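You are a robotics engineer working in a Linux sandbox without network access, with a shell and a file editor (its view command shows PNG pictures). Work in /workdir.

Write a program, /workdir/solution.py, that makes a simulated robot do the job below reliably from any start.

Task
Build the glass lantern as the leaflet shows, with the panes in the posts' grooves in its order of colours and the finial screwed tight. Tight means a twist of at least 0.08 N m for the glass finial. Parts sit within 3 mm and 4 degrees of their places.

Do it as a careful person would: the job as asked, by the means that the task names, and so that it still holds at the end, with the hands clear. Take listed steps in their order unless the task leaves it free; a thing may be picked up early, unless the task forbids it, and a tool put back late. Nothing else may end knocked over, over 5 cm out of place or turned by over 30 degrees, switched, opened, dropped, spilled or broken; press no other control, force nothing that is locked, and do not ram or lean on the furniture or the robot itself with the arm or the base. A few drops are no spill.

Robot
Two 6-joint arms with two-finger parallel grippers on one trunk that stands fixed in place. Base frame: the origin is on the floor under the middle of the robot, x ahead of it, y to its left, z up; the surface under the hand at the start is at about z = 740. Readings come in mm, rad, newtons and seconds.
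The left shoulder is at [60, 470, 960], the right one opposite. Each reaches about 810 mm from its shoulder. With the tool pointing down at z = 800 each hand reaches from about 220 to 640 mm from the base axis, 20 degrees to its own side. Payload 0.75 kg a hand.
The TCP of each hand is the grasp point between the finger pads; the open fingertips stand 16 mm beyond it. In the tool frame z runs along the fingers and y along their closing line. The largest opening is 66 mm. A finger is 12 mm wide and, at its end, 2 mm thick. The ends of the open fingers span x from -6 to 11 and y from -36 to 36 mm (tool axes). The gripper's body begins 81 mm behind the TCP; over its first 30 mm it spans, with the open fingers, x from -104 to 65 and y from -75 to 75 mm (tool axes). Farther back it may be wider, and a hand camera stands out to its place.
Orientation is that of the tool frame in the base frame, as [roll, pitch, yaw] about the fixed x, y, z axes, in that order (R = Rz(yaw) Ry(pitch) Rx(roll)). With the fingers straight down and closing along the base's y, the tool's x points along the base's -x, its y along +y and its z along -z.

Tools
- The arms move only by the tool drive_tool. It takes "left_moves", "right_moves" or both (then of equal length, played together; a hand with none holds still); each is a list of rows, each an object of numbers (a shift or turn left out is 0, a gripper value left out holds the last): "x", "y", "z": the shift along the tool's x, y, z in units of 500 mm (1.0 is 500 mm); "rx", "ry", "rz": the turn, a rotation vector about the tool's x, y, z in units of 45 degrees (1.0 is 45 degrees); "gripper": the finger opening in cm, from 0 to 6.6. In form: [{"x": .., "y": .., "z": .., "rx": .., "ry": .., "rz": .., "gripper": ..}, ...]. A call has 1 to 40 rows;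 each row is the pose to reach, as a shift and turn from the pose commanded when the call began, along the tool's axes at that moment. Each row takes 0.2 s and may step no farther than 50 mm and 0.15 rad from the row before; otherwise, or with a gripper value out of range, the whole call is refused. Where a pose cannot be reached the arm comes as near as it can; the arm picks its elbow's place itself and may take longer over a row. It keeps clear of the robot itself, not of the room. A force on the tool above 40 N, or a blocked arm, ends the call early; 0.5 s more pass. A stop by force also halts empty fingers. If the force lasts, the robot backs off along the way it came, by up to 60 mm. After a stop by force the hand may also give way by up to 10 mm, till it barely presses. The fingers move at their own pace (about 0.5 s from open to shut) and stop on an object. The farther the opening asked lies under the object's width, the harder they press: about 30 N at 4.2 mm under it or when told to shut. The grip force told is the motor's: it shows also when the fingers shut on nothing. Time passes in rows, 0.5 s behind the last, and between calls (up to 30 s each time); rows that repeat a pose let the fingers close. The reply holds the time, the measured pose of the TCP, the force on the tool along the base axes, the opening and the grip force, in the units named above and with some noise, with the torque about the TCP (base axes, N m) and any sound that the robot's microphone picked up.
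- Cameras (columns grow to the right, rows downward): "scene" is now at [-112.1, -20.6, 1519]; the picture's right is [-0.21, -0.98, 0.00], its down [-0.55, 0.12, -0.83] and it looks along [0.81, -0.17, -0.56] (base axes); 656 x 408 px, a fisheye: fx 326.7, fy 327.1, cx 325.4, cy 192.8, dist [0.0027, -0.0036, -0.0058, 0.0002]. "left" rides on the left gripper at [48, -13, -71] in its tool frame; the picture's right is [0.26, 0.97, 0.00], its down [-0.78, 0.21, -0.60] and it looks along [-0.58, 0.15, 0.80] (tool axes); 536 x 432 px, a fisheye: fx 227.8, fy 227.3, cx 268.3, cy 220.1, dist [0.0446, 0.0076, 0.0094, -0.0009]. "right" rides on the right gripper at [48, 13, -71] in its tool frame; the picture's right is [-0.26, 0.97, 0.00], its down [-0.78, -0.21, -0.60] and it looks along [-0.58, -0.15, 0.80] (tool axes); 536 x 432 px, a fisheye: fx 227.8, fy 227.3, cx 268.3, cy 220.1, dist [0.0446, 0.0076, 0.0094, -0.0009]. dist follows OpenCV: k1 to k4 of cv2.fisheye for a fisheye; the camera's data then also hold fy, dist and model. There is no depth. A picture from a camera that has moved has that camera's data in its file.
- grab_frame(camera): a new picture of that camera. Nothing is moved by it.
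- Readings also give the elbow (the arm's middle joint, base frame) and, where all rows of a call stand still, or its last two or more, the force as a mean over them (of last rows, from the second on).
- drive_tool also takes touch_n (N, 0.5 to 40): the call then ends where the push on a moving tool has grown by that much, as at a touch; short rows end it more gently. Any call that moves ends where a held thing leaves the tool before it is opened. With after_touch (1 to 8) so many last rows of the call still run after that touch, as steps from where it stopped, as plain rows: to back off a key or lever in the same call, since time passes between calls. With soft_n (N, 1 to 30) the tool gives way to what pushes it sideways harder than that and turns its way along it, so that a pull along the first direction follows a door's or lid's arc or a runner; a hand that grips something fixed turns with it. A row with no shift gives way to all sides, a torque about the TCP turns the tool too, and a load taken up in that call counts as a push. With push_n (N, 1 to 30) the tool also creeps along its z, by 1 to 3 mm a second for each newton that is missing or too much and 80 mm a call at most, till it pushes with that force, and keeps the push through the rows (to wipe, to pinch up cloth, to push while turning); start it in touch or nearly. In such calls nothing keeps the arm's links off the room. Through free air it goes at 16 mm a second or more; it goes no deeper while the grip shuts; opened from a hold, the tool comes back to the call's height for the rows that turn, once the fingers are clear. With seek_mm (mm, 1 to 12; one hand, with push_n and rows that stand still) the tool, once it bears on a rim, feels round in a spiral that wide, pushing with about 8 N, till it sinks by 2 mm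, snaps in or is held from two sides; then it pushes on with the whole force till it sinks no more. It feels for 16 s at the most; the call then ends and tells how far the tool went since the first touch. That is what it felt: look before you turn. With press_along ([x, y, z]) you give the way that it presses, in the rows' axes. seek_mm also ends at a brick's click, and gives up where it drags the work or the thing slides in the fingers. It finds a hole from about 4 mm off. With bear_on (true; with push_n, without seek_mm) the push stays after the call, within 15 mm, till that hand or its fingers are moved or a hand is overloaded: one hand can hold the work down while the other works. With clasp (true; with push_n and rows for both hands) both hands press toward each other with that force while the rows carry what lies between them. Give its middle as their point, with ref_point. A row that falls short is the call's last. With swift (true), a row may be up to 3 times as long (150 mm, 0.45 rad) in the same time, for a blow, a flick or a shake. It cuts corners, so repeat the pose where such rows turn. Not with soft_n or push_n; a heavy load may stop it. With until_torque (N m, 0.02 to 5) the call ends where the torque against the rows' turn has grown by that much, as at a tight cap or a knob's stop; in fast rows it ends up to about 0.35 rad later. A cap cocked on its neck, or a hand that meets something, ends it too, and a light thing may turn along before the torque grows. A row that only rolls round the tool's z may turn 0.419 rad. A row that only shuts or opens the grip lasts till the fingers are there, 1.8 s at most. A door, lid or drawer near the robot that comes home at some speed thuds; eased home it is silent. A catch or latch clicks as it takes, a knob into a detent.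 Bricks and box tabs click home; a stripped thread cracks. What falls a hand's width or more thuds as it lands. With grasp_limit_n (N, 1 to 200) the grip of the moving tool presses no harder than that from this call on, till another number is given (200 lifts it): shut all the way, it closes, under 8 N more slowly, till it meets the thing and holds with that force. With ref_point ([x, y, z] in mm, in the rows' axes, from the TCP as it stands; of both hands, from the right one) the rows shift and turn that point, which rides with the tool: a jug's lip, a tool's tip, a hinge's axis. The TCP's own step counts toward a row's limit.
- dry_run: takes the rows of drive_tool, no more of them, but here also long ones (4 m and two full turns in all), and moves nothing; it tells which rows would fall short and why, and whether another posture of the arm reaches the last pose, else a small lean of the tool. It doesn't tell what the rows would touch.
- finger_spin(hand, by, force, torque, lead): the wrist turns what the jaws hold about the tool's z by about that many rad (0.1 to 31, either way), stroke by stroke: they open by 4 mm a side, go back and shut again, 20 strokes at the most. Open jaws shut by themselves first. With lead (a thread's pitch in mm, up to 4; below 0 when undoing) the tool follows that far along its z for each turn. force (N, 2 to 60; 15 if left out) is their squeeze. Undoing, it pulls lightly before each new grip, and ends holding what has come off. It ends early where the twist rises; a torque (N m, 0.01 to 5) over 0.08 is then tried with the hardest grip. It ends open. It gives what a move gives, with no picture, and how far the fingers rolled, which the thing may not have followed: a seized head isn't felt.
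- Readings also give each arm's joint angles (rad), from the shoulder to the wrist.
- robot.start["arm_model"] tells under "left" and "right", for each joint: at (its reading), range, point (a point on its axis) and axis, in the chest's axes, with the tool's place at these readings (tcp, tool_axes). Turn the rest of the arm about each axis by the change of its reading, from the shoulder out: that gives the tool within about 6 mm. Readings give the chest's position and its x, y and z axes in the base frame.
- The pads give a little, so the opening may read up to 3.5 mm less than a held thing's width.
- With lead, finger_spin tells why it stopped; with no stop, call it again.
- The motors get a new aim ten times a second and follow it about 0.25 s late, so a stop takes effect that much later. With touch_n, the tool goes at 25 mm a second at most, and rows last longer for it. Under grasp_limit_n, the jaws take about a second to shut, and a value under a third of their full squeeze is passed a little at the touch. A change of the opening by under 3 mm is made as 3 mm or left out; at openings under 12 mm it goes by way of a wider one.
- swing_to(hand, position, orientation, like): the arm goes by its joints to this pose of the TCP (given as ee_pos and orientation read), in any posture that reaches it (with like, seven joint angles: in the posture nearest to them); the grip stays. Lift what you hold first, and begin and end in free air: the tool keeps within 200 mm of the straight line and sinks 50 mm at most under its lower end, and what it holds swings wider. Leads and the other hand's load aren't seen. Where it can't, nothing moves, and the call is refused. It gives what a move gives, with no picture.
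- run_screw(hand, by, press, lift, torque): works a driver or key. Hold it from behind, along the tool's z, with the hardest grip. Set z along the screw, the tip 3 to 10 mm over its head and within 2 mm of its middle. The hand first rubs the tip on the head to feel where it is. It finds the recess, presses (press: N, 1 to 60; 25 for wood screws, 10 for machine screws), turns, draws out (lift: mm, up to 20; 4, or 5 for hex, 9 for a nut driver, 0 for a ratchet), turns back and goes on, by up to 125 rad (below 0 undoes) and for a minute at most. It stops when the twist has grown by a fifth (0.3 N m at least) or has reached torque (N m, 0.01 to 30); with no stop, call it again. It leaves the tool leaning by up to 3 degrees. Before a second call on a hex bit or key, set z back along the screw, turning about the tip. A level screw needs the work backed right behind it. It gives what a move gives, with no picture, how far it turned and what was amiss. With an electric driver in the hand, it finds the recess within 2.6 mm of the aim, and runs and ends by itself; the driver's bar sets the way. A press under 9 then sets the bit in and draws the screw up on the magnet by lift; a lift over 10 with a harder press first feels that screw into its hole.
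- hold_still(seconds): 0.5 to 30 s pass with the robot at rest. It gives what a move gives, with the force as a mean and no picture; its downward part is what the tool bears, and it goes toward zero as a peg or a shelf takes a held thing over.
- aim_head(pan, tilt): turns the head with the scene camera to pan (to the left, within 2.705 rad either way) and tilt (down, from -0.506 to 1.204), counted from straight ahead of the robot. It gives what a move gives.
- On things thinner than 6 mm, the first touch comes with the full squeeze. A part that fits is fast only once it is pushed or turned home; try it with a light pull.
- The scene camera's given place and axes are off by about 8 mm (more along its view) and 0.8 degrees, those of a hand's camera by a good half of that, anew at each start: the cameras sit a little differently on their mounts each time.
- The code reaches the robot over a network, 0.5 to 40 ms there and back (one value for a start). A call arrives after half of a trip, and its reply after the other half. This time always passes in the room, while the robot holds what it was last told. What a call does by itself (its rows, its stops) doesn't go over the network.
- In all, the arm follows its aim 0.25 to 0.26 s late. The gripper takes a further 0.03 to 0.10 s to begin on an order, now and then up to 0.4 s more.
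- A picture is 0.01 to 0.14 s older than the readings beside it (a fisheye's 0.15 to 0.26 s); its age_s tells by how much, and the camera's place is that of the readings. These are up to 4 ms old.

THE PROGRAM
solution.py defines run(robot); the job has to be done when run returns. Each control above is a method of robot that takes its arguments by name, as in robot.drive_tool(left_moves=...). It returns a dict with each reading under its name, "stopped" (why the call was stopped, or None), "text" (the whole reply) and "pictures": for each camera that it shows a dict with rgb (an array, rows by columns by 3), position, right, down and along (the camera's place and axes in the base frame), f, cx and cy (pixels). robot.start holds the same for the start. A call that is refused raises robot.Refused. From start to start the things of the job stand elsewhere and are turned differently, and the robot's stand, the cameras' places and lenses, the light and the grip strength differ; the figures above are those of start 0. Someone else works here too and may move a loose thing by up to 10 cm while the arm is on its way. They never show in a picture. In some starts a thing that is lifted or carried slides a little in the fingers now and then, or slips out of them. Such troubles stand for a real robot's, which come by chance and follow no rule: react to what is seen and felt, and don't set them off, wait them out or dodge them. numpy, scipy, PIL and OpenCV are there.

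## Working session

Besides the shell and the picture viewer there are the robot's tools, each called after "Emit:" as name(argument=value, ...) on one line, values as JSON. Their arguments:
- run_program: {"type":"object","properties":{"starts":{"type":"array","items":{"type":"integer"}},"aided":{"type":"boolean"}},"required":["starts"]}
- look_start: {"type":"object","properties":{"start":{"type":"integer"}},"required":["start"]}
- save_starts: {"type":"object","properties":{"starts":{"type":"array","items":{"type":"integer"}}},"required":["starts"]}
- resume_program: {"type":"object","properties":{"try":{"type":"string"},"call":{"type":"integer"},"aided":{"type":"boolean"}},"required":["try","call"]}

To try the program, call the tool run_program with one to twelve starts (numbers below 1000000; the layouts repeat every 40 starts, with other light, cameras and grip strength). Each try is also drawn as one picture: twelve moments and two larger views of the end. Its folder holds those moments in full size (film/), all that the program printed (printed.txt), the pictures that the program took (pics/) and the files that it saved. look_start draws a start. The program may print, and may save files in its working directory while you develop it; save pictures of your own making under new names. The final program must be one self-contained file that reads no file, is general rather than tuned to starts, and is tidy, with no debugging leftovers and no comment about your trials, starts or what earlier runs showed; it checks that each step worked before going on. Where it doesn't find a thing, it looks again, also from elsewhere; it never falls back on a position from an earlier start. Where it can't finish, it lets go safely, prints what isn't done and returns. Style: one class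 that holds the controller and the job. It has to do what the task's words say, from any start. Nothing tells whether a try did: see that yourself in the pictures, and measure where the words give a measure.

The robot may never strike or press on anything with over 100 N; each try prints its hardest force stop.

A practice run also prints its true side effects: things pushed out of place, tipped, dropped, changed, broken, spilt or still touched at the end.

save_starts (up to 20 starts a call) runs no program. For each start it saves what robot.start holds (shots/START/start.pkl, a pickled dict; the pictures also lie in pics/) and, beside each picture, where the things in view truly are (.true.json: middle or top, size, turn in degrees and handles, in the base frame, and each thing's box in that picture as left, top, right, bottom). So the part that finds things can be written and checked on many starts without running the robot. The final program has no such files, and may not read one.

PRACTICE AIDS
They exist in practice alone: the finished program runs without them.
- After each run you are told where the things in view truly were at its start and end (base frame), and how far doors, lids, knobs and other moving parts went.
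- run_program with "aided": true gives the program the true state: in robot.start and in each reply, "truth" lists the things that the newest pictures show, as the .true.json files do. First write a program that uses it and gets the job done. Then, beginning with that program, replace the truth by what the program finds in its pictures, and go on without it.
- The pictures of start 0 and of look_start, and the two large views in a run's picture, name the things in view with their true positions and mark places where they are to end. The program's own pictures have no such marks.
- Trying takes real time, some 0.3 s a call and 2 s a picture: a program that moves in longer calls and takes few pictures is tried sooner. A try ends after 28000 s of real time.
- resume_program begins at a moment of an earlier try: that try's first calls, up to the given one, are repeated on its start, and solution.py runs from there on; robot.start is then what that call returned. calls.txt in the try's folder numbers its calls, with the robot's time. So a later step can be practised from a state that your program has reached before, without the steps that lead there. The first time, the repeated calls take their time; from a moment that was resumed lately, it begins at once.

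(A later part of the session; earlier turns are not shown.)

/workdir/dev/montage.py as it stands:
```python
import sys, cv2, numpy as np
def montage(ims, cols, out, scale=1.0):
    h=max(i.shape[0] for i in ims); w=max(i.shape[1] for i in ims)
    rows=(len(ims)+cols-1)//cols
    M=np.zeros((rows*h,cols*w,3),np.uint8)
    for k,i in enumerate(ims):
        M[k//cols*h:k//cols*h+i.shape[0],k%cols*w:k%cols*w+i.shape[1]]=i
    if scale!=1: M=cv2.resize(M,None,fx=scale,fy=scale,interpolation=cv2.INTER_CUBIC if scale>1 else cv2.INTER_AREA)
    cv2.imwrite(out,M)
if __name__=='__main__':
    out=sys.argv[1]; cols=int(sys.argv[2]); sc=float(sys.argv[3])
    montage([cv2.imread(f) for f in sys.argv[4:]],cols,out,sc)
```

```bash
cd /workdir; cat src/f_find.py src/c_vision.py
```

```text
    # ------------------------------------------------------------------ finding

    def survey(self):
        """Finds the table's edge and all parts, and tells the panes' colours and the posts' grooves."""
        views = [self.picture("scene")]
        self.read_front(views[0])
        for name in LARGE:
            self.locate(name, views)
            self.match(views[0], self.family(name), 1.0)
        views += [self.look(hand) for hand in SIDE]
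        views.append(self.inspect("right", "pane stand", 0.0))
        self.read_colours(views)
        views += [self.inspect("left", "post stand", side) for side in (-0.7, 0.7)]
        for name in POSTS:
            self.read_grooves(views[-2:], name)
        for name in SMALL:
            self.locate(name, views)

    def report_votes(self, *a):
        pass

    def peer(self, hand, point, towards):
        """Looks down at a point on the table, roughly along a heading."""
        yaw, tilt, distance = grid(towards + np.linspace(-0.4, 0.4, 5), (0.3, 0.5, 0.7), (140, 180, 220)).T
        tools = upright(*point, TABLE + 100, yaw) @ leaning(tilt) @ upright(z=-distance)
        merit = self.ease(hand, tools) - 0.002 * distance - 0.3 * np.abs(yaw - towards) - 0.1 * tilt
        self.call_in(hand)
        self.travel(hand, tools[np.where(tools[:, 2, 3] > TABLE + 200, merit, -np.inf).argmax()])
        return self.look(hand, *[n for n in SMALL if self.nodes[n].found and self.nodes[n].parent is None])

    def look_round(self, x, y, sides):
        """Looks down at a point with the nearer hand, from this far round to each side."""
        hand = "left" if y > 0 else "right"
        return [self.peer(hand, (x, y), np.arctan2(y - SIDE[hand] * SHOULDER[1], x - SHOULDER[0]) + side) for side in sides]

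    def inspect(self, hand, name, side):
        """Looks at a stand from above its front, and from this far round to the side."""
        stand = self.pose(name)
        view = self.peer(hand, stand[:2, 3], wrap(heading(stand) - QUARTER, np.pi) + side)
        return self.confirm(view, name)

    def locate(self, name, views, near=None):
        """Searches for a part in these pictures, then in more from all over the table, till the find is beyond doubt.

        Near the place where it was lost it may also lie toppled or on another part, which takes a close look to tell."""
        node, peered = self.nodes[name], []
        spots = [near] * node.found + [(640, -170), (600, -320), (380, -200), (600, 200), (380, 200)]
        rests = RESTS.get(node.kind, ()) if node.found else ()
        while True:
            finds = [pose for rest in rests for pose in self.search(name, views, *rest, near)]
            finds += self.search(name, views) if name in LARGE + SMALL else []
            likeness = [self.likeness(name, views, pose) for pose in finds]
            self.report_search(name, finds, likeness)
            pose, likeness = finds[np.argmax(likeness)], max(likeness)
            spot = (pose @ node.shape.middle)[:2, 3]
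            close = any(np.linalg.norm(spot - other) < 40 for other in peered)
            if likeness > (1.2 if name in LARGE else 1.33) and (close or not rests) or not spots:
                break
            peered.append(spot if likeness > 1.1 and not close else spots.pop(0))
            views += self.look_round(*peered[-1], (-0.6, 0.6) if rests else (0,))
        if likeness < 1.1:
            raise Setback(f"the {name} cannot be found")
        self.reset(name, None, pose, (0, 0, 0.2, 0.001, 0.001, 0))
        self.cov[node.slot, node.slot] += self.drift(name, 12, 0.06)
        node.notches = np.zeros(4)
        for member in self.family(name):
            self.nodes[member].found = True

    def locate_in_hand(self, view, plan):
        """Searches for the held part in all the ways that it can have slid or swung between the pads."""
        name, node = plan.name, self.nodes[plan.name]

        def settle(pose, more):
            self.reset(name, node.parent, pose, (0.5, 0.5, 0.5, 0.008, 0.008, 0.008))
            prior = self.between(plan.hand, name)
            marks = self.marks(view, [name], prior)
            fit = self.fit(view, marks, prior, self.doubt(plan.hand, name) + more * self.jump(name))
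            return (pose @ twist(fit.shift), len(marks.points) * (fit.quality - 0.6)) if fit else (pose, -np.inf)

        x, z, swing = grid((-8, 8), (-16, 0, 16), np.linspace(-0.6, 0.6, 7)).T
        guesses = frame(np.c_[x, 0 * x, z] + PAD, np.outer(swing, (0, 1, 0))) @ inv(plan.grasp @ frame(PAD))
        finds = [settle(node.pose, 0)] + [settle(settle(guess, 1)[0], 0) for guess in guesses]
        self.reset(name, node.parent, max(finds, key=lambda find: find[1])[0], (1, 1, 1, 0.02, 0.02, 0.02))

    def read_front(self, view):
        """The table's front edge as a line x(y): the middle one of the lines through its steps from dark to bright."""
        xs, ys = np.arange(170, 370, 2.0), np.arange(-400, 401, 40.0)
        at = pixels(view, project(view, carry(inv(view.pose), grid(xs, ys, (TABLE,)))))
        tone = view.rgb[at].mean(1).reshape(len(xs), -1)
        edge = xs[2:-2][(tone[4:] - tone[:-4]).argmax(0)]
        slope = np.median((edge[10:] - edge[:-10]) / (ys[10:] - ys[:-10]))
        self.front = (slope, np.median(edge - slope * ys))

    def read_colours(self, views):
        votes = np.zeros((4, 4))
        for view, (i, name) in product(views, enumerate(PANES)):
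            pose = inv(view.pose) @ self.pose(name)
            at = pixels(view, project(view, carry(pose, self.marks(view, [name], pose).paint["glass"])))
            votes[i] += [view.colours[colour][at].sum() for colour in AROUND]
        best = max(permutations(range(4)), key=lambda order: votes[range(4), order].sum())
        for name, k in zip(PANES, best):
            self.nodes[name].colour = AROUND[k]
        self.report_votes(votes)

    def read_grooves(self, views, name):
        """Turns a post's model so that its grooves lie where the top has shown notches so far.  Tells if it had to."""
        node = self.nodes[name]
        kept, notches, top = node.pose, node.notches, square(9, 9, POST_LENGTH)
        for view in views:
            best, pose = 0, None
            for quarter in QUARTERS:
                node.pose = kept @ quarter
                prior = inv(view.pose) @ self.pose(name)
                marks = self.marks(view, [name], prior)
                fit = self.fit(view, marks, prior, self.doubt(view.camera, name))
                if fit and len(marks.points) * (fit.quality - 0.4) > best:
                    best, pose = len(marks.points) * (fit.quality - 0.4), prior @ twist(fit.shift) @ inv(quarter)
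            if pose is None or hidden(view.pose[:3, 3], carry(view.pose @ pose, top), view.robot, 0).any():
                continue
            spots = np.r_[square(5.5, 5.5, POST_LENGTH)[None], carry(QUARTERS, square(0.7, 1, POST_LENGTH, 6.5))]
            tones = np.log(view.rgb[pixels(view, project(view, carry(pose, spots)))] + 10)
            notches += np.linalg.norm(tones[1:] - np.median(tones[0], axis=0), axis=2).mean(1) ** 0.5
        turn = (notches + np.roll(notches, -1)).argmax()
        self.note("grooves", name, notches * 10, turn)
        node.pose, node.notches = kept @ QUARTERS[turn], np.roll(notches, -turn)
        return turn > 0

    def confirm(self, view, *names):
        """Makes sure that a picture has shown these parts."""
        for name in names:
            if not view.seen[name]:
                self.doubtful[name] = self.pose(name)[:2, 3], [view]
                raise Setback(f"the {name} is not seen where it should be")
        return view

    def find(self, hand, *names):
        """Measures parts with the hand's camera."""
        return self.confirm(self.look(hand, *names), *names)

    def review(self):
        """Looks the table over afresh, with both arms aside, and searches for what is not where it was."""
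        loose = [n for n in self.parts() if self.nodes[n].parent is None]
        views = [self.look(camera, *loose) for camera in ("scene", *SIDE)]
        for name in self.parts():
            seen, doubtful = [view.seen.get(name) for view in views], name in self.doubtful
            near, more = self.doubtful.pop(name, (self.pose(name)[:2, 3], []))
            if name in loose:
                lost = doubtful or self.is_fallen(name) or seen.count(True) < seen.count(False)
            else:
                standing = name in self.seated or self.nodes[name].parent in TOOLS
                lost = doubtful and not standing and self.likeness(name, views, self.pose(name)) < 1.2
            if lost:
                self.locate(name, views + more, near)
            elif doubtful and self.held and self.held.name == name:
                self.locate_in_hand(next(view for view in views if view.camera == self.held.hand), self.held)

    # ------------------------------------------------------------------ seeing

    def picture(self, camera):
        """A new picture, with maps of its colours and of the distance to edges of eight directions."""
        data = self.robot.grab_frame(camera=camera)["pictures"][camera]
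        if camera == "scene":
            axes = Rotation.from_matrix(np.c_[data["right"], data["down"], data["along"]])
            self.nodes["head"].pose = frame(data["position"], axes.as_rotvec())
        rgb = cv2.GaussianBlur(np.asarray(data["rgb"], np.float32), (0, 0), 0.6)
        view = SimpleNamespace(camera=camera, dist=data["dist"], focal=np.array([data["f"], data["fy"]]),
                               centre=np.array([data["cx"], data["cy"]]), pose=self.pose(camera),
                               rgb=rgb, robot=self.robot_solids(camera))
        rows, columns = np.mgrid[:rgb.shape[0], :rgb.shape[1]]
        view.open = np.hypot(columns - data["cx"], rows - data["cy"]) < 1.13 * data["f"]
        view.open[:4], view.open[-4:], view.open[:, :4], view.open[:, -4:] = False, False, False, False

        dx, dy = (cv2.Sobel(100 * np.log(rgb + 30), cv2.CV_32F, *d) for d in ((1, 0), (0, 1)))
        edge = cv2.Canny(dx.astype(np.int16), dy.astype(np.int16), 20, 36, L2gradient=True) > 0
        normal = 0.5 * np.arctan2(2 * (dx * dy).sum(2), (dx * dx - dy * dy).sum(2))
        view.gaps = np.stack([cv2.distanceTransform(
            np.uint8(~(edge & (np.abs(wrap(normal - i * np.pi / 8, np.pi)) < 0.4))), cv2.DIST_L2, 3) for i in range(8)])

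        if camera not in self.casts:
            top = grid(np.arange(270, 650, 10), np.arange(-450, 451, 10), (TABLE,))
            at = pixels(view, project(view, carry(inv(view.pose), top)))
            tones = rgb[at][view.open[at]]
            self.casts[camera] = np.median(tones[tones[:, 2] >= np.median(tones[:, 2])], axis=0)
        even = rgb / self.casts[camera]
        plain = rgb[view.open & (even.max(2) < 1.15 * even.min(2))]
        white = np.median(plain[plain[:, 1] > 0.6 * np.percentile(plain[:, 1], 95)], axis=0)
        logs = np.log((rgb + 4) / white)
        tint = np.dstack([logs.mean(2), logs[..., 0] - logs[..., 1], logs[..., 1] - logs[..., 2]])
        view.colours = {name: 1 / (1 + (np.square((tint - mean) / spread).sum(2) / 4) ** 2)
                        for name, (mean, spread) in COLOURS.items()}
        view.colours["glass"] = np.max([view.colours[c] for c in AROUND], axis=0)
        return view

    def marks(self, view, names, pose, spacing=3.0):
        """Edge points and coloured points of the parts that show if the first has this pose in the camera."""
        eye, back = inv(pose)[:3, 3], inv(self.pose(names[0]))
        edges, paint = [], {}
        for name in names:
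            node, m = self.nodes[name], back @ self.pose(name)
            edges.append(carry(m, node.shape.edges))
            for body in node.shape.outlines:
                corners = carry(m, body.corners)
                order = cv2.convexHull(np.float32(project(view, carry(pose, corners))), returnPoints=False)[:, 0]
                edges.append(rim(corners[order]))
            for colour, points in node.shape.paint.items():
                paint.setdefault(node.colour or colour, []).append(carry(m, points))
        edges = np.concatenate(edges)
        cuts = edges[:, :1] + np.linspace(0, 1, 5)[:, None] * (edges[:, 1:] - edges[:, :1])
        edges = np.stack([cuts[:, :-1], cuts[:, 1:]], 2).reshape(-1, 2, 3)
        ends = project(view, carry(pose, edges))
        lengths = np.linalg.norm(ends[:, 1] - ends[:, 0], axis=1) + 1e-6
        points, runs = along(edges, lengths, int(np.clip(lengths.sum() / spacing, 30, 600)))

        own = [placed(body, back) for body in self.solids(names)]
        to_part = inv(view.pose @ pose)
        others = [placed(body, to_part) for body in self.solids(self.parts(names))]
        robot = [placed(body, to_part) for body in view.robot]

        def shows(p):
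            inside = view.open[pixels(view, project(view, carry(pose, p)))]
            return inside & ~hidden(eye, p, others, -0.3) & ~hidden(eye, p, robot, 1.5)

        facing = ~hidden(eye, points, own, -0.3)
        keep = facing & shows(points)
        paint = {colour: exposed(eye, np.concatenate(p), own) for colour, p in paint.items()}
        return SimpleNamespace(points=points[keep], runs=runs[keep], share=keep.sum() / max(facing.sum(), 1),
                               paint={colour: p[shows(p)] for colour, p in paint.items()})

    def rate(self, view, marks, poses, slack, usable=None):
        """How well each of many poses fits, from 0 to 1, by edges within some pixels and by colour."""
        usable = view.open if usable is None else usable
        hits = count = 0
        for colour, points in marks.paint.items():
            at = pixels(view, project(view, carry(poses, points)))
            hits, count = hits + (view.colours[colour][at] * usable[at]).sum(1), count + usable[at].sum(1)
        by_colour = (hits + 0.15) / (count + 0.5)
        if slack is None:
            return by_colour, count
        step = slice(None, None, 1 + len(marks.points) // 160)
        uv = project(view, carry(poses, marks.points[step]))
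        run = project(view, carry(poses, (marks.points + marks.runs)[step])) - uv
        way = np.rint(np.arctan2(run[..., 1], run[..., 0]) * 8 / np.pi + 4).astype(int) % 8
        at = pixels(view, uv)
        by_edges = (usable[at] / (1 + np.square(view.gaps[(way,) + at] / slack))).sum(1) / (usable[at].sum(1) + 2)
        return 0.65 * by_edges + 0.35 * by_colour, count

    def anneal(self, rate, guesses, spread, slack):
        """Improves a crowd of guesses with ever finer steps; gives them back, the best first."""
        while True:
            scores = rate(guesses, max(slack, 1.2))
            order = np.argsort(-scores)
            if slack < 1.2:
                return guesses[order], scores[order]
            slack, spread, best = slack * 0.55, spread * 0.55, guesses[order[:50]]
            steps = self.random.normal(size=(500, guesses.shape[1])) @ spread.T
            guesses = np.r_[best, np.tile(best, (10, 1)) + steps]

    def edge_offsets(self, view, uv, normals, reach):
        """Pixels along each normal to the nearest clear edge, and that edge's strength."""
        steps = np.arange(-reach - 1.5, reach + 1.51, 0.5)
        profile = 0
        for aside in (-1, 0, 1):
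            at = np.float32((uv + aside * normals[:, ::-1] * (-1, 1))[:, None] + steps[:, None] * normals[:, None])
            profile = profile + cv2.remap(view.rgb, at[..., 0], at[..., 1], cv2.INTER_CUBIC) / 3
        profile = 100 * profile / (profile.mean(1, keepdims=True) + 30)
        slope, steps = np.linalg.norm(profile[:, 3:] - profile[:, :-3], axis=2) / 1.5, steps[1:-2] + 0.25
        peaks = np.where((slope[:, 1:-1] >= slope[:, :-2]) & (slope[:, 1:-1] > slope[:, 2:]), slope[:, 1:-1], 0)
        i, k = (np.sqrt(peaks) * np.exp(-np.square(steps[1:-1] / reach))).argmax(1), np.arange(len(uv))
        a, b, c = slope[k, i], slope[k, i + 1], slope[k, i + 2]
        return steps[i + 1] + np.clip(0.25 * (a - c) / np.minimum(a - 2 * b + c, -1e-6), -0.5, 0.5), peaks[k, i]

    def refine(self, view, marks, prior, doubt, shift):
        """Draws a pose (as a shift from the prior) onto the edges; also gives what the edges tell about it."""
        stiffness = np.linalg.inv(doubt)
        for reach in (3.0, 2.0, 1.5, 1.5):
            pose = prior @ twist(shift)
            uv = project(view, carry(pose, marks.points))
            run = project(view, carry(pose, marks.points + 0.1 * marks.runs)) - uv
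            normals = run[:, ::-1] * (-1, 1) / (np.linalg.norm(run, axis=1)[:, None] + 1e-9)
            nudges = np.array([0.01, 0.01, 0.01, 1e-4, 1e-4, 1e-4])
            moved = project(view, carry(pose @ twist(np.diag(nudges)), marks.points)) - uv
            slopes = ((moved * normals).sum(2) / nudges[:, None]).T
            offsets, strength = self.edge_offsets(view, uv, normals, reach)
            trust, step = np.clip((strength - 2.5) / 5, 0, 1), np.zeros(6)
            for _ in range(3):
                weights = trust / (1 + np.square((offsets - slopes @ step) / (0.45 * reach))) ** 2 / 0.8
                told = slopes.T @ (slopes * weights[:, None])
                step = np.linalg.solve(told + stiffness, slopes.T @ (weights * offsets) - stiffness @ shift)
            shift = shift + step
        return shift, told, np.mean((strength > 3) * np.exp(-np.square(offsets - slopes @ step)))

    def fit(self, view, marks, prior, doubt):
        """The best pose near the prior, or None if too little of the part is in sight."""
        if len(marks.points) < 12:
            return None
        spread = np.linalg.cholesky(doubt)
        stiffness = np.linalg.inv(doubt)
        uv = project(view, carry(np.r_[prior @ twist(spread.T), [prior]], marks.points))
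        blur = np.sqrt(np.square(uv[:6] - uv[6]).sum((0, 2)).mean())

        def rate(shifts, slack):
            return self.rate(view, marks, prior @ twist(shifts), slack)[0] - 0.004 * (shifts @ stiffness * shifts).sum(1)

        def settle(start):
            shift, told, quality = self.refine(view, marks, prior, doubt, start)
            colour, count = self.rate(view, marks, (prior @ twist(shift))[None], None)
            colour, surprise = colour[0] if np.any(count) else 0.5, shift @ stiffness @ shift
            return SimpleNamespace(shift=shift, told=told, quality=quality, colour=colour, surprise=surprise,
                                   score=quality + 0.3 * colour - 0.004 * surprise)

        best = settle(np.zeros(6))
        if blur > 1.0:
            guesses = 1.3 * self.random.normal(size=(int(min(150 * blur, 2000)), 6)) @ spread.T
            starts = list(self.anneal(rate, guesses, 0.8 * spread, 0.5 * blur)[0][[0, 10]])
            lengthwise = best.shift + np.outer(np.linspace(-3, 3, 90), np.eye(6)[2] * np.sqrt(doubt[2, 2]))
            starts.append(lengthwise[rate(lengthwise, 2.0).argmax()])
            best = max([best] + [settle(start) for start in starts], key=lambda f: f.score)
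        return best

    def believe(self, view, name, doubt, fit, floor):
        """Puts a fit into the filter, which trusts it no better than the floor (mm)."""
        told = fit.told + 1e-3 * np.linalg.inv(doubt)
        noise = np.linalg.inv(told)
        measured = fit.shift + noise @ np.linalg.solve(doubt, fit.shift)
        g = self.sensitivity(view.camera, name)
        self.correct(g, measured, noise + np.diag(np.square([floor] * 3 + [floor / 100] * 3)))
        view.pose = self.pose(view.camera)

    def match(self, view, names, floor=0.1, jumped=False):
        """Measures parts as one body.  True if seen, False if missing, None if out of sight."""
        node = self.nodes[names[0]]
        prior, doubt = self.between(view.camera, names[0]), self.doubt(view.camera, names[0])
        marks = self.marks(view, names, prior)
        in_sight = marks.share > 0.25 or len(marks.points) > 50
        glimpsed = names == ["plinth"] and len(marks.points) > 20
        fit = self.fit(view, marks, prior, doubt) if in_sight or glimpsed else None
        if fit is None or not in_sight and fit.quality < 0.7:
            return None
        if not jumped and (fit.quality < 0.55 or node.parent in TOOLS):
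            jump = self.jump(names[0])
            other = self.fit(view, marks, prior, doubt + jump)
            if other.score > fit.score + 0.04 and other.quality > max(0.5, fit.quality + 0.02):
                self.note("jump", names[0], other.shift, fit.score, other.score, fit.quality, other.quality)
                node.pose = node.pose @ twist(jump @ np.linalg.solve(doubt + jump, other.shift))
                self.cov[node.slot, node.slot] += jump
                return self.match(view, names, floor, True)
        seen = fit.quality > 0.45 and fit.quality + fit.colour > 0.8 and fit.surprise < 60
        self.report(view, names[0], marks, fit, seen)
        if seen:
            self.believe(view, names[0], doubt, fit, floor)
        return seen

    def drift(self, name, shift, turn):
        """The doubt about a part that may have been pushed this far.  Unless it lies flat on the table it may also rock."""
        pose, model = self.pose(name), self.nodes[name].shape
        rock = 0.06 * (np.abs(pose[2, :3]).max() < 0.999 or carry(pose, model.cloud)[:, 2].min() > TABLE + 3)
        sigma = (shift, shift, 40 * rock, rock, rock, max(turn * bool(model.period), 2 * rock))
        spread = adjoint(inv(pose) @ upright(*(pose @ model.middle)[:3, 3])) * sigma
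        return spread @ spread.T

    def jump(self, name):
        """How far a part may have gone unnoticed: been pushed, slid between the fingers, or rocked in its seat."""
        node = self.nodes[name]
        if node.parent is None:
            return self.drift(name, 6, 0.06)
        if node.parent in TOOLS:
            spread = adjoint(inv(node.pose) @ frame(PAD)) * (3, 0.3, 7, 0.01, 0.08, 0.01)
        else:
            spread = np.diag((1, 1, 2, 0.04, 0.04, 0.04))
        return spread @ spread.T

    def look(self, camera, *wanted):
        """Takes a picture and measures the large things in it, then the wanted parts.  Tells what was seen."""
        view = self.picture(camera)
        if camera in SIDE and self.doubt(camera, f"{camera} tool")[:3, :3].trace() > 9:
            self.match_fingers(view)
        large = [n for n in LARGE if self.nodes[n].found and self.nodes[n].parent is None]
        if large and self.doubt(camera, large[0])[3:5, 3:5].trace() > 0.01 ** 2:
            self.match(view, [m for n in large for m in self.family(n)], 2.0)
        view.seen = {}
        for name in large:
            whole = name.endswith("stand")
            view.seen[name] = self.match(view, self.family(name) if whole else [name], 1.0 if whole else 0.1)
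        for name in wanted:
            if name not in view.seen:
                view.seen[name] = self.match(view, [name])
        return view

    def report(self, *a):
        pass

    def match_fingers(self, view):
        """Measures how the camera sits on its hand, by the fingers in its picture."""
        tool, edges = f"{view.camera} tool", FINGER_EDGES + (0, self.opening[view.camera] / 2, 0)
        edges = np.r_[edges, edges * (1, -1, 1)]
        points, runs = along(edges, np.linalg.norm(edges[:, 1] - edges[:, 0], axis=1), 200)
        marks = SimpleNamespace(points=points, runs=runs, paint={}, share=1)
        prior, doubt = self.between(view.camera, tool), self.doubt(view.camera, tool)
        fit = self.fit(view, marks, prior, doubt)
        self.report(view, tool, marks, fit, fit.quality > 0.4)
        if fit.quality > 0.4:
            self.believe(view, tool, doubt, fit, 0.4)

    def search(self, name, views, floor=0, tilt=0, near=None):
        """Likely poses of a part that rests this high with this tilt, by several pictures at once."""
        node, names = self.nodes[name], self.family(name)
        rest, back, paint, edges = resting(node.shape, floor, tilt), inv(self.pose(name)), {}, []
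        for n in names:
            member, m = self.nodes[n], back @ self.pose(n)
            edges.append(carry(m, member.shape.edges))
            for colour, points in member.shape.paint.items():
                shown = exposed(1000 * rest[2, :3], points, member.shape.solids)
                paint.setdefault(member.colour or colour, []).append(carry(m, shown))
        edges = np.concatenate(edges)
        points, runs = along(edges, np.linalg.norm(edges[:, 1] - edges[:, 0], axis=1), 150 if node.shape.period else 24)
        marks = SimpleNamespace(points=points, runs=runs, paint={c: np.concatenate(p) for c, p in paint.items()})
        total = sum(len(p) for p in marks.paint.values())
        masks = [self.sight(view, names, TABLE + floor + 18) for view in views]

        def lying(guesses):
            return frame(guesses * (1, 1, 0), guesses * (0, 0, 1)) @ rest

        def rate(guesses, slack):
            poses = lying(guesses)
            rated = [self.rate(v, marks, inv(v.pose) @ poses, slack, m) for v, m in zip(views, masks)]
            return sum(s * n for s, n in rated) / (sum(n for _, n in rated) + 0.3 * total)

        step, turn = (10, 0.2) if node.shape.period else (4, 0.6)
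        period = 2 * np.pi if 0 < tilt < np.pi else node.shape.period or turn
        guesses = grid(np.arange(180, 760, step), np.arange(-520, 580, step),
                       heading(self.pose(name)) + np.arange(-period / 2, period / 2, turn))
        if near is not None:
            guesses = guesses[np.linalg.norm(guesses[:, :2] - near, axis=1) < 240]
        scores = np.concatenate([rate(part, None) for part in np.array_split(guesses, 1 + len(guesses) // 4000)])
        guesses, finds = guesses[np.argsort(-scores)], []
        for _ in range(1 if name in LARGE else 4 if near is None else 2):
            finds.append(self.anneal(rate, guesses[:800], np.diag([step, step, 0.75 * turn]), 4.0)[0][0])
            guesses = guesses[np.linalg.norm(guesses[:, :2] - finds[-1][:2], axis=1) > 35]
        finds = lying(np.array(finds))
        return list((finds[:, None] @ POST_WAYS[:8 if tilt > 1 else 4]).reshape(-1, 4, 4) if name in POSTS else finds)

    def sight(self, view, names, height):
        """Where in a picture neither the robot nor other parts hide what is at this height."""
        covered = np.uint8(~view.open)
        for body in self.solids(self.parts(names)) + view.robot:
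            corners = carry(inv(view.pose), np.maximum(body.corners, (-np.inf, -np.inf, height)))
            pairs = corners[:, None] + np.linspace(0, 1, 4)[:, None, None, None] * (corners - corners[:, None])
            ahead = pairs[pairs[..., 2] > 5]
            if len(ahead) and body.corners[:, 2].max() > height:
                cv2.fillConvexPoly(covered, cv2.convexHull(np.int32(project(view, ahead))), 1)
        return cv2.dilate(covered, np.ones((3, 3), np.uint8)) == 0

    def likeness(self, name, views, pose):
        """How well edges and colours show the part in this pose, from 0 to 2, over the pictures that have it in sight."""
        marks = []
        with self.imagine(name, inv(self.pose(self.nodes[name].parent)) @ pose):
            doubt = self.drift(name, 4, 0.02) + np.diag(np.square((0.1, 0.1, 1, 0.004, 0.004, 0.004)))
            for view in views:
                prior = inv(view.pose) @ pose
                shown = self.marks(view, self.family(name), prior)
                if shown.share > 0.4 and (fit := self.fit(view, shown, prior, doubt)):
                    marks.append(fit.quality + fit.colour)
        return sum(marks) / (len(marks) + 0.05)

    def report_search(self, *a):
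        pass

    def enter_parts(self):
        """The parts of the kit, and how posts and panes stand in their stands."""
        for name in ("plinth", "roof", "post stand", "pane stand", "tea light", "finial"):
            self.add(name, None, np.eye(4), np.zeros(6), name)
        for name, x in zip(POSTS, (-82.5, -27.5, 27.5, 82.5)):
            self.add(name, "post stand", upright(x, 0, 8), (0.7, 0.7, 0.2, 0.012, 0.012, 0.03), "post")
            self.nodes[name].notches = np.zeros(4)
        for name, (x, y, _) in zip(PANES, square(55.5, 39, 0)):
            self.add(name, "pane stand", upright(x, y, 6), (1.5, 1.0, 0.2, 0.03, 0.003, 0.015), "pane")
        for name, kind in PLACES.items():
            self.add(name, None, np.eye(4), np.zeros(6), kind)
```

```bash
cd /workdir; P=runs/051_start533/pics; ls $P | grep png | awk -F_ '$1>=206 && $1<=243' | tr '\n' ' '; python dev/montage.py tmp/m1.png 4 0.75 $(ls $P/*.png | awk -F/ '{n=substr($NF,1,3)+0} n>=206 && n<=243' | sed -n 2,17p)
```

```text
206_right.png 208_right.png 210_right.png 213_right.png 215_right.png 217_right.png 220_right.png 222_right.png 224_right.png 226_right.png 228_right.png 231_right.png 233_right.png 235_right.png 237_right.png 239_right.png 242_right.png 
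```

View /workdir/tmp/m1.png

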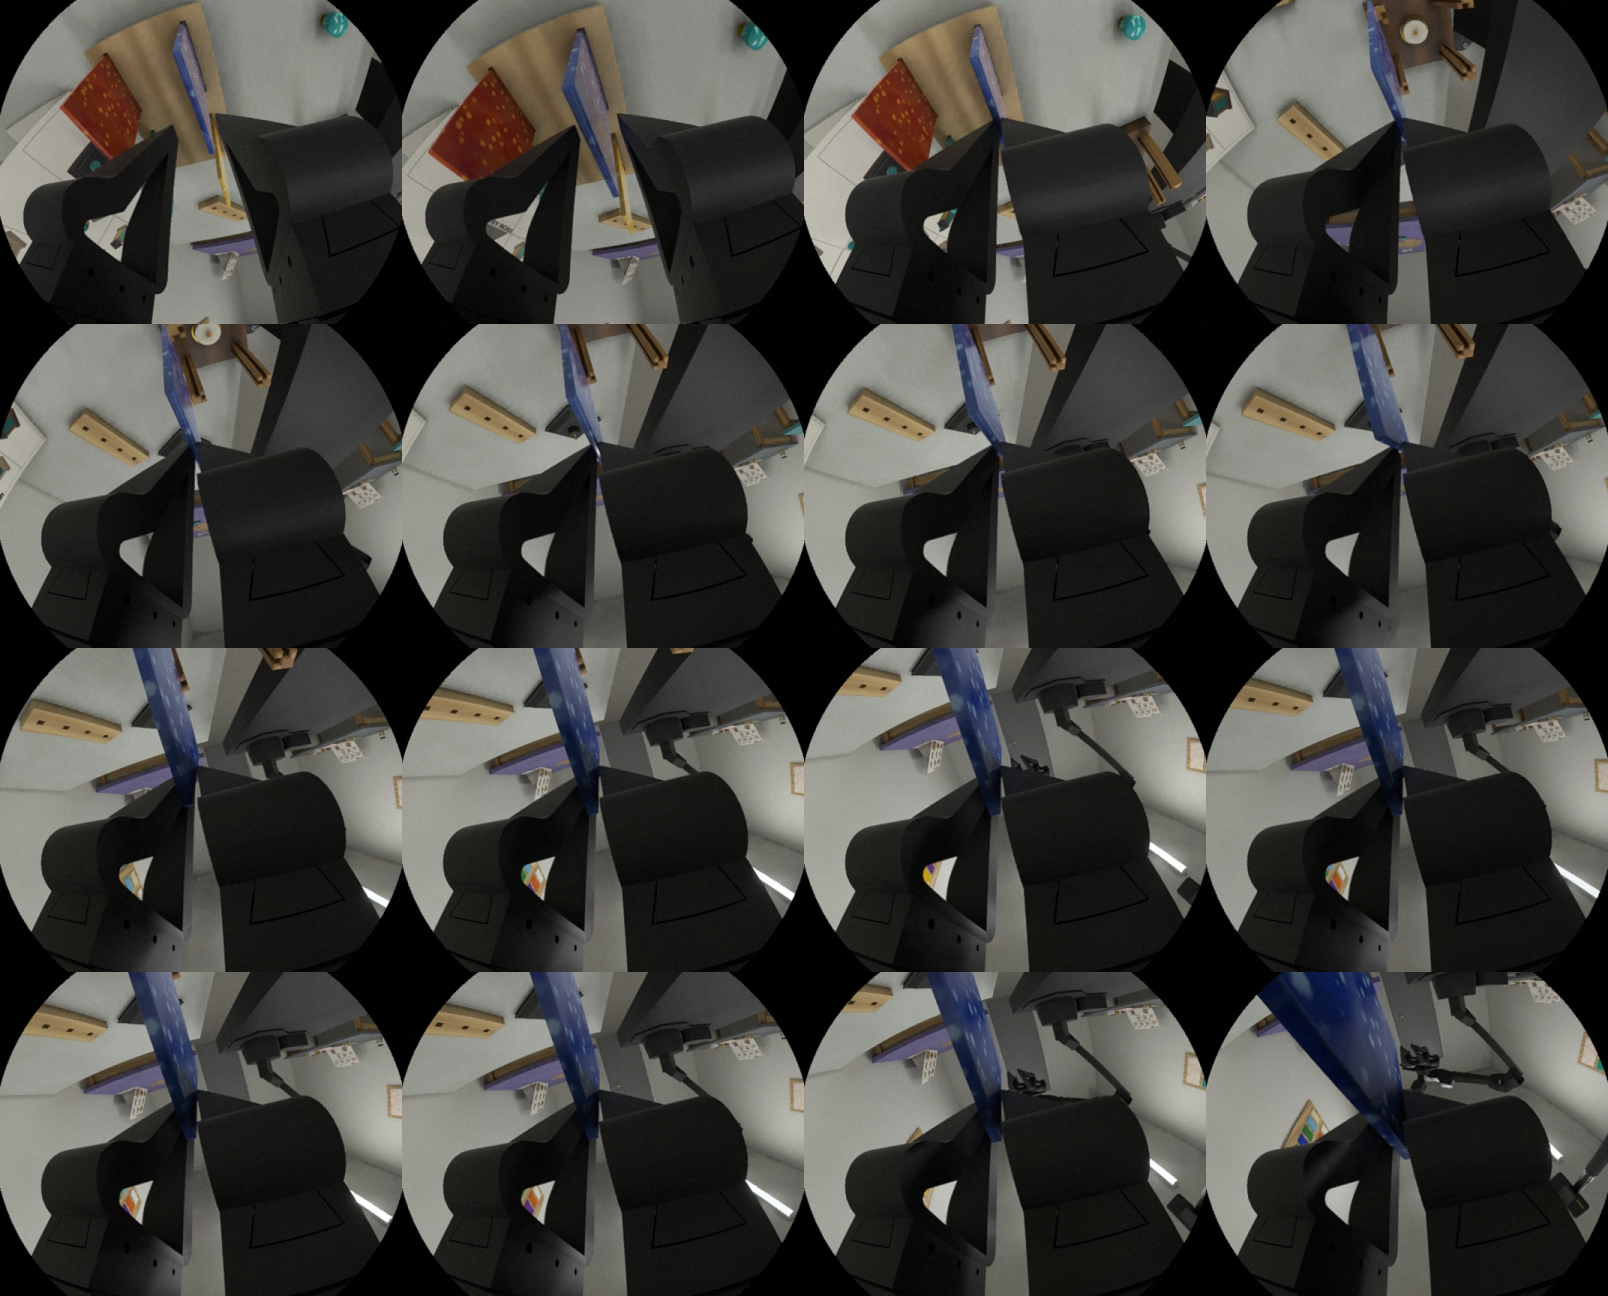

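```bash
cd /workdir; cat dev/xc.py dev/xl.py dev/x12.py dev/x16.py dev/res.sh dev/lg.sh; dev/mk.sh "dev/xc.py dev/x12.py"
```

```text
def aim_at(h, p, dist, az, tilt):
    R = upright(yaw=az) @ leaning(tilt); return frame(np.array(p) - dist * R[:3, 2]) @ R
def azim(h, p): return np.arctan2(p[1] - 470 * SIDE[h], p[0] - 60)
def deg(d): return np.r_[d[:3], np.degrees(d[3:])]
def grooves(b, h):
    v = b.picture(h)
    for n in POSTS:
        base = b.nodes[n].pose.copy(); q = []
        for k in range(4):
            b.nodes[n].pose = base @ upright(yaw=k * QUARTER)
            pr = b.between(h, n); f = b.fit(v, b.marks(v, [n], pr), pr, b.doubt(h, n)); q.append(f.quality if f else 0)
        b.nodes[n].pose = base @ upright(yaw=int(np.argmax(q)) * QUARTER)
        b.say(n, np.round(np.array(q) * 100), b.pose(n)[:3, 3], np.degrees(heading(b.pose(n))))
    b.show(v)
def light_show(s, v): s.say('look', v.n, v.camera, ', '.join(s.notes)); s.notes = []
Dbg.show = light_show
def job(b): b.build()
def job(b):
    b.load(RESUME); b.take(b.robot.start); b.doubtful = {}
    for _ in range(12):
        if 'finial' in b.seated or not b.persist(b.step): break
    b.persist(b.put_back); b.persist(b.clear_hands); b.look('scene')
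#!/bin/bash
# res.sh RUN CALL xN.py
cd /workdir; dev/mk.sh "dev/xc.py dev/$3"; echo "RESUME='$1/state$2.pkl'" >> solution.py
#!/bin/bash
grep -v " look " /workdir/runs/$1/dbg.txt | grep -v "'touch_n': 12} None" | sed 's/array//g; s/np.True_/T/g; s/np.False_/F/g; s/True/T/g; s/NOTE //; s/  */ /g; s/\[ /[/g' | cut -c1-${2:-170}
2020 solution.py
```

Emit:
run_program(starts=[533])

```text
start 533: the program ran to its end; ended at 702 s after 420 calls; force stops 0; side effects: none; picture: runs/052_start533/film.png
truly, at the start (base frame, mm): lantern plinth middle [372.0, 15.0, 755.0], turned 58.0 degrees; grooved corner post middle [526.0, 270.0, 812.0], turned -70.0 degrees; grooved corner post middle [545.0, 218.0, 812.0], turned -70.0 degrees; grooved corner post middle [565.0, 167.0, 812.0], turned 20.0 degrees; grooved corner post middle [584.0, 115.0, 812.0], turned -160.0 degrees; teal lantern pane middle [582.0, -164.0, 802.0], turned -95.0 degrees; yellow lantern pane middle [503.0, -157.0, 802.0], turned -95.0 degrees; red lantern pane middle [569.0, -275.0, 802.0], turned -95.0 degrees; blue lantern pane middle [493.0, -268.0, 802.0], turned -95.0 degrees; battery tea light middle [401.0, -248.0, 759.0], turned -136.0 degrees; lantern roof middle [379.0, 294.0, 765.0], turned 44.0 degrees; glass finial middle [326.0, -267.0, 754.0], turned 73.0 degrees; pane stand middle [536.0, -216.0, 753.0], turned -95.0 degrees
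truly, at the end (base frame, mm): lantern plinth middle [305.0, -22.0, 755.0], turned 99.0 degrees; grooved corner post middle [354.0, -58.0, 814.0], turned 98.0 degrees; grooved corner post middle [269.0, -71.0, 814.0], turned 8.0 degrees; grooved corner post middle [256.0, 14.0, 814.0], turned -83.0 degrees; yellow lantern pane middle [263.0, -28.0, 820.0], turned -82.0 degrees; red lantern pane middle [311.0, -64.0, 820.0], turned -172.0 degrees; lantern roof middle [305.0, -22.0, 896.0], turned 97.0 degrees; glass finial middle [305.0, -22.0, 929.0], turned -116.0 degrees
The lantern is built.
```

```bash
cd /workdir; cp tmp/final_050.py solution.py; cat runs/051_start533/pics/217_right.json | head -c 900; echo; dev/lg.sh 052_start533 | grep -A22 "PLAN pane" | head -50; cat src/d_move.py
```

```text
{"position": [361.0, -109.1, 1048.0], "right": [-0.9916, 0.0232, 0.1276], "down": [0.126, 0.4046, 0.9058], "along": [-0.0307, 0.9142, -0.4041], "f": 227.8, "cx": 268.3, "cy": 220.1, "fy": 227.3, "dist": [0.0446, 0.0076, 0.0094, -0.0009], "model": "fisheye", "age_s": 0.207}
[159 284s] PLAN pane 1 glaze right 0.54 0.3 [43. -0. 24.] F [0.4 -0.1 -1.4]
[170 300s] pick pane 1 [-0.4 0.6 1.1 -0.1 0.2 0.1] F [2.5 1.3 -1.5]
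[171 301s] width 3.4 24.0 F [0.4 -0.5 0. ]
[175 308s] ease [2.5 5.5] [2.5 8.2] F [3.1 3.5 0.7]
[177 309s] go (28, 0, -8, 0.2) [7. -4.7 130.3 -0.2 -11.2 -0.1] [-43.3 42.3] [T, T, T] F [2.4 2.6 -0.2]
[179 311s] go (28, 0, 8, 0.2) [8.9 1. 114.3 -0.1 -11.3 -0.2] [-43.3 42.1] [T, T, T] F [1.1 0.5 0.3]
[181 317s] go (44, 0, 8, 0.17) [-6.3 1.7 113.5 0.5 -9.8 0.4] [-48.2 42.3] [T, T, T] F [-2.9 -2.5 -1.3]
[183 321s] go (38.5, 0, 11, 0) [-0.6 0. 103.2 0. -0. 0.2] [-43.9 42.1] [T, T, T] F [-1.4 -2.3 -1.3]
[185 326s] go (38.5, 0, 20, 0) [4.8 -2.4 98.7 -0.2 -0.7 -0.1] [-43.8 46.6] [T, T, T] F [-1. 0. 0.5]
[187 331s] go (38.5, 0, 20, 0) [-1.2 1.6 94.8 0.4 0.1 -0.3] [-44.3 47.8] [T, T, T] F [-1.8 -2. -0.9]
[189 337s] go (38.5, 0, 20, 0) [-1.5 2.3 93.2 0.2 0.2 -0.1] [-44.7 46. ] [T, T, T] F [-2.5 -2.4 -1.6]
[191 338s] go (38.5, 0, 24, 0) [-0.6 1. 89.8 0.3 0.3 -0.1] [-43.6 44.7] [T, T, T] F [-2.2 -2.7 -0.9]
[193 340s] go (38.5, 0, 40, 0) [1.5 -2.1 77.3 -0.3 -0.1 0. ] [-43.6 45.8] [T, T, T] F [-0.2 -0.1 -0.2]
[195 343s] go (38.5, 0, 65, 0) [0.4 -1.3 51.1 -0.2 -0.2 -0.3] [-43.7 45.4] [T, T, T] F [-0.1 0.6 1.2]
[196 348s] home [-0.5 0.2 -0.5 0.3 -0.1 0.1] F [-0.3 0.3 7.3]
[199 351s] seated pane 1 [-0.5 0.4 -1. -0.2 -0.1 0.1] F [-0.3 0.5 -1.9]
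[199 351s] DUMP 199
[199 351s] PLAN pane 2 glaze right 0.55 0.15 [0. -43. 24.] F [-0.3 0.5 -1.9]
[209 360s] pick pane 2 [1.1 0.1 0.3 -0.1 0.1 0. ] F [2.4 1.3 -0.9]
[210 362s] width 3.4 24.0 F [0.3 0.4 0.2]
[214 368s] ease [5.5 5.5] [5.7 9.4] F [2.1 3.2 0.4]
[216 370s] go (28, 0, -8, 0.2) [10.2 -1.7 130.8 0.4 -11.4 -0.3] [42. -43.6] [T, T, T] F [2. 2.3 -0.5]
[218 372s] go (28, 0, 8, 0.2) [10.6 -0.6 115.7 -0. -11.6 -0.1] [41.4 -43.8] [T, T, T] F [0.6 -0.5 0. ]
[220 377s] go (44, 0, 8, 0.17) [-6.8 -2.7 113. -0.6 -9.6 0.1] [41.8 -50.2] [T, T, T] F [-0.9 -1.6 -0.9]
[222 382s] go (38.5, 0, 11, 0) [-0.5 -1. 102.4 -0.1 0. 0.1] [42.1 -49.3] [T, T, T] F [-1.9 -2.6 -1.5]
[224 386s] go (38.5, 0, 20, 0) [2.8 2.4 95.9 0.1 -0.6 -0.1] [44.6 -43.7] [T, T, T] F [1.2 3.4 0.3]
[226 388s] go (38.5, 0, 24, 0) [1.2 1.3 93.9 0.1 -0.2 -0.2] [44.4 -43.5] [T, T, T] F [1.5 1.6 -0.3]
[228 390s] go (38.5, 0, 40, 0) [0.6 0.9 74.8 -0.2 0.1 -0. ] [44.4 -43.5] [T, None, T] F [-0.7 0.8 -0.1]
[230 392s] go (38.5, 0, 65, 0) [0.6 0.3 50.6 0.2 -0. 0. ] [44.4 -43.5] [T, None, T] F [0. 0.7 0.4]
[231 397s] home [-0.4 -0.8 1.5 -0.1 -0.2 0.2] F [-0.7 -1.3 6.7]
[234 401s] seated pane 2 [-0.4 -0.3 0.8 -0.7 -0.2 0.1] F [-0.1 -0.4 -1.3]
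[234 401s] DUMP 234
[234 401s] PLAN pane 0 glaze right 0.55 0.15 [-43. 0. 24.] F [-0.1 -0.4 -1.3]
[245 411s] pick pane 0 [-0.2 -1. 0.8 -0.1 -0. 0. ] F [4.1 1.6 -0.2]
[246 412s] width 3.4 24.4 F [3.6 2.3 -0.3]
[250 418s] ease [4.7 5.5] [4.7 9.7] F [1.1 3.8 -0.9]
[252 420s] go (28, 0, -8, 0.2) [7. -3. 133.1 -0.2 -11.2 -0.6] [-43.2 42.3] [T, T, T] F [1.3 4.1 -0.1]
[254 422s] go (28, 0, 8, 0.2) [10.4 1.6 114.9 0.3 -11.9 0.4] [-43. 41.6] [T, T, T] F [0.7 0.3 -0.2]
[256 427s] go (44, 0, 8, 0.17) [-5.8 1.3 111.6 0.1 -9.5 0.1] [-49.4 42.7] [T, T, T] F [-1.5 -1.9 -1. ]
[258 432s] go (38.5, 0, 11, 0) [-1.8 0.2 101.9 0.3 0.4 0.1] [-44.7 42.5] [T, T, T] F [-1.9 -3.6 -1.7]
[260 436s] go (38.5, 0, 20, 0) [1. 0.6 95.6 -0. -0.2 0. ] [-43.2 42.6] [T, T, T] F [-1. -2.2 -1.8]
[262 437s] go (38.5, 0, 24, 0) [2.4 -0.7 93.6 -0.3 -0.4 -0. ] [-43.1 43.6] [T, T, T] F [0.6 0.4 0.7]
[264 439s] go (38.5, 0, 40, 0) [1. 0.1 76.7 -0. -0.2 -0.2] [-43. 43.7] [T, T, T] F [0. 0.2 -0.3]
[266 442s] go (38.5, 0, 65, 0) [0.2 0.2 50.3 -0.1 -0.2 -0.4] [-42.9 43.7] [T, T, None] F [-0.6 1.1 -0.3]
[267 447s] home [-0.2 0.6 -0.9 0.3 -0. 0.1] F [-0.4 0.8 5.2]
[270 450s] seated pane 0 [-0.2 0.8 -1.4 -0.1 -0.1 0.1] F [-0.8 -0.1 -2.5]
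[270 450s] DUMP 270
[270 450s] PLAN pane 3 glaze right 0.43 0.6 [0. 43. 24.] F [-0.8 -0.1 -2.5]
[281 461s] pick pane 3 [1.2 0.6 1.3 -0.2 -0. 0.1] F [-0.2 -0.1 -0.3]
[282 462s] width 3.4 23.8 F [0.3 -0.7 -0.2]
    # ------------------------------------------------------------------ moving

    def angles(self, hand, tool=None):
        """True joint angles: the present ones, or those for a tool pose."""
        if tool is None:
            return self.joints[hand] + self.nodes[f"{hand} arm"].offset
        return inverse(hand, inv(self.pose(f"{hand} shoulder")) @ tool)

    def tool_at(self, hand, q):
        return self.pose(f"{hand} shoulder") @ forward(hand, q)[0]

    def tool(self, hand):
        return self.pose(f"{hand} tool")

    def send(self, hand, commands, grip=None, **options):
        """Plays commanded joint angles as rows.  Tells if they ended at a touch that was waited for."""
        back = inv(forward(hand, self.aim[hand])[0])
        rows = []
        for q in commands:
            step = untwist(back @ forward(hand, q)[0]) / np.repeat((500, np.pi / 4), 3)
            rows.append(dict(zip(("x", "y", "z", "rx", "ry", "rz"), step.tolist())))
            if grip is not None:
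                rows[-1]["gripper"] = float(grip) / 10
        stop = self.play(hand, rows, commands[-1], **options)
        if stop and not ("touch_n" in options and "left the tool" not in stop):
            raise Setback(stop)
        return bool(stop)

    def play(self, hand, rows, end, **options):
        stop = self.take(self.robot.drive_tool(**{f"{hand}_moves": rows}, **options))["stopped"]
        self.aim[hand] = self.joints[hand] if stop else end
        return stop

    def roll(self, hand, angle, step, **options):
        """Turns the wrist alone toward an angle, counted clockwise from above.  Tells if a twist stopped it."""
        sign = -SIDE[hand]
        turn = np.clip(angle - sign * self.aim[hand][5], -36 * step, 36 * step)
        turns = np.r_[np.linspace(0, turn, 2 + int(abs(turn) / step))[1:], turn, turn]
        rows = [{"rz": float(t / (np.pi / 4))} for t in turns]
        stop = self.play(hand, rows, self.aim[hand] + sign * turn * np.eye(6)[5], **options)
        if stop and "torque" not in stop:
            raise Setback(stop)
        return bool(stop)

    def drive(self, hand, path, grip=None, free=True, pace=40.0, **options):
        """Follows true joint angles, leading each joint by as much as it sticks.  Tells if no touch ended that."""
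        offset = self.nodes[f"{hand} arm"].offset
        at = before = self.joints[hand]
        commands = [self.aim[hand]]
        for q in path:
            change = q - offset - at
            goal = np.where(np.abs(change) > 0.0008, q - offset - SAG + STICK * np.sign(change), commands[-1])
            at = np.where(np.abs(change) > 0.0008, q - offset, at)
            last, count = commands[-1], 1
            while True:
                tools = [forward(hand, last + (goal - last) * i / count)[0] for i in range(count + 1)]
                steps = np.array([untwist(inv(a) @ b) for a, b in zip(tools, tools[1:])])
                need = (np.linalg.norm(steps.reshape(-1, 2, 3), axis=2) / (pace, 0.135)).max()
                if need <= 1:
                    break
                count = max(count + 1, int(count * need))
            commands += [last + (goal - last) * (i + 1) / count for i in range(count)]
        commands = commands[1:] + commands[-1:]
        for start in range(0, len(commands), 40):
            if self.send(hand, commands[start:start + 40], grip, **options):
                return False
        if free:
            gain = np.clip(0.45 + 5 * np.abs(at - before).max(), 0, 1)
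            self.aim[hand] = commands[-1] + gain * (self.joints[hand] - at)
        return True

    def line(self, hand, start, end, step=20.0):
        """Joint angles along a straight line between two tool poses."""
        shift = untwist(inv(start) @ end)
        count = int(max(np.linalg.norm(shift[:3]) / step, np.linalg.norm(shift[3:]) / 0.1)) + 1
        return [self.angles(hand, start @ twist(shift * (i + 1) / count)) for i in range(count)]

    def pushing(self, hand, tool, point, force):
        """The pose to aim at for the soft arm to push with this force at this point while the tool stays."""
        q = self.angles(hand, tool)
        _, points, axes = forward(hand, q)
        return self.tool_at(hand, q + np.cross(axes, point - points) @ force / STIFFNESS)

    def slide(self, hand, end, step=20.0, **options):
        self.drive(hand, self.line(hand, self.tool(hand), end, step), **options)

    def grip(self, hand, opening, **options):
        self.send(hand, [self.aim[hand]] * 3, opening, **options)
        return self.opening[hand]

    def room(self, hand, without=()):
        """The parts that an arm must keep off, and the one that it holds."""
        held = self.family(f"{hand} tool")[1:]
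        names = self.parts(list(without) + held)
        cloud = np.concatenate([np.zeros((1, 3))] + [carry(self.pose(n), self.nodes[n].shape.cloud) for n in names])
        load = [placed(body, self.between(f"{hand} tool", n)) for n in self.parts() if n in held
                for body in self.nodes[n].shape.solids]
        return SimpleNamespace(cloud=cloud, load=load)

    def clearance(self, hand, q, cloud, bodies):
        """Least distance of bodies on the tool, and of the arm itself, from points and from the table."""
        tool, points, _ = forward(hand, q)
        shoulder = self.pose(f"{hand} shoulder")
        tool, points = shoulder @ tool, carry(shoulder, points)
        near, least = carry(inv(tool), cloud), 60.0
        for body in bodies:
            within = near[((near > body.corners.min(0) - least) & (near < body.corners.max(0) + least)).all(1)]
            if len(within):
                least = min(least, (within @ body.faces[:, :3].T + body.faces[:, 3]).max(1).min())
            least = min(least, (body.corners @ tool[2, :3]).min() + tool[2, 3] - TABLE + 4)
        for a, b in ((points[2], points[3]), (points[3], tool[:3, 3] - 120 * tool[:3, 2])):
            t = np.clip((cloud - a) @ (b - a) / ((b - a) @ (b - a)), 0, 1)
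            least = min(least, np.linalg.norm(cloud - a - t[:, None] * (b - a), axis=1).min() - 55, b[2] - TABLE - 55)
        return least

    def travel(self, hand, end, grip=None):
        """Goes to a tool pose through free air: straight in the joints, or else over the top."""
        room, start = self.room(hand), self.angles(hand)
        low, high = np.array([JOINT_LOW, JOINT_HIGH]) + self.nodes[f"{hand} arm"].offset
        goal = np.clip(self.angles(hand, end), low, high)
        bodies = gripper_solids(hand, self.opening[hand]) + room.load
        needed = min(20, *(self.clearance(hand, q, room.cloud, bodies) - 3 for q in (start, goal)))

        def raised(q, height):
            return np.clip(self.angles(hand, upright(z=height) @ self.tool_at(hand, q)), low, high)

        def drawn_in(q, share):
            return q + share * (self.angles(hand, self.parking(hand)) - q) * (0, 1, 1, 0, 0, 0)

        routes = [[]] + [[raised(start, h), raised(goal, h)] for h in (30, 60, 100, 150)]
        routes += [[raised(start, h), drawn_in(raised(start, h), 0.7), drawn_in(raised(goal, h), 0.7), raised(goal, h)]
                   for h in (60, 150)]
        best, best_gap = None, -np.inf
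        for route in routes:
            stops = [start, *route, goal]
            gap = min(self.clearance(hand, a + (b - a) * t, room.cloud, bodies) for a, b in zip(stops, stops[1:])
                      for t in np.linspace(0, 1, 3 + int(np.abs(b - a).max() / 0.05)))
            if gap > best_gap:
                best, best_gap = stops, gap
            if gap >= needed:
                break
        if best_gap < min(needed, 5):
            raise Setback("there is no free way for the arm")
        self.drive(hand, best[1:], grip)

    def rise_clear(self, hand):
        """Draws the hand straight up until it is free."""
        room = self.room(hand)
        bodies = gripper_solids(hand, self.opening[hand]) + room.load
        for height in range(20, 160, 15):
            end = upright(z=height) @ self.tool(hand)
            if self.clearance(hand, self.angles(hand, end), room.cloud, bodies) > 12:
                break
        self.slide(hand, end, 6)

    def parking(self, hand):
        return upright(260, 470 * SIDE[hand], 1050, -0.87 * SIDE[hand]) @ leaning(0.7)

    def park(self, hand):
        self.travel(hand, self.parking(hand))

    def unfold(self):
        """Takes both arms aside, out of the head's sight."""
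        for hand in SIDE:
            self.aim[hand] = self.joints[hand] - SAG
            self.drive(hand, [self.angles(hand, self.parking(hand))], OPEN)
        self.take(self.robot.aim_head(pan=0.0, tilt=0.87))
```

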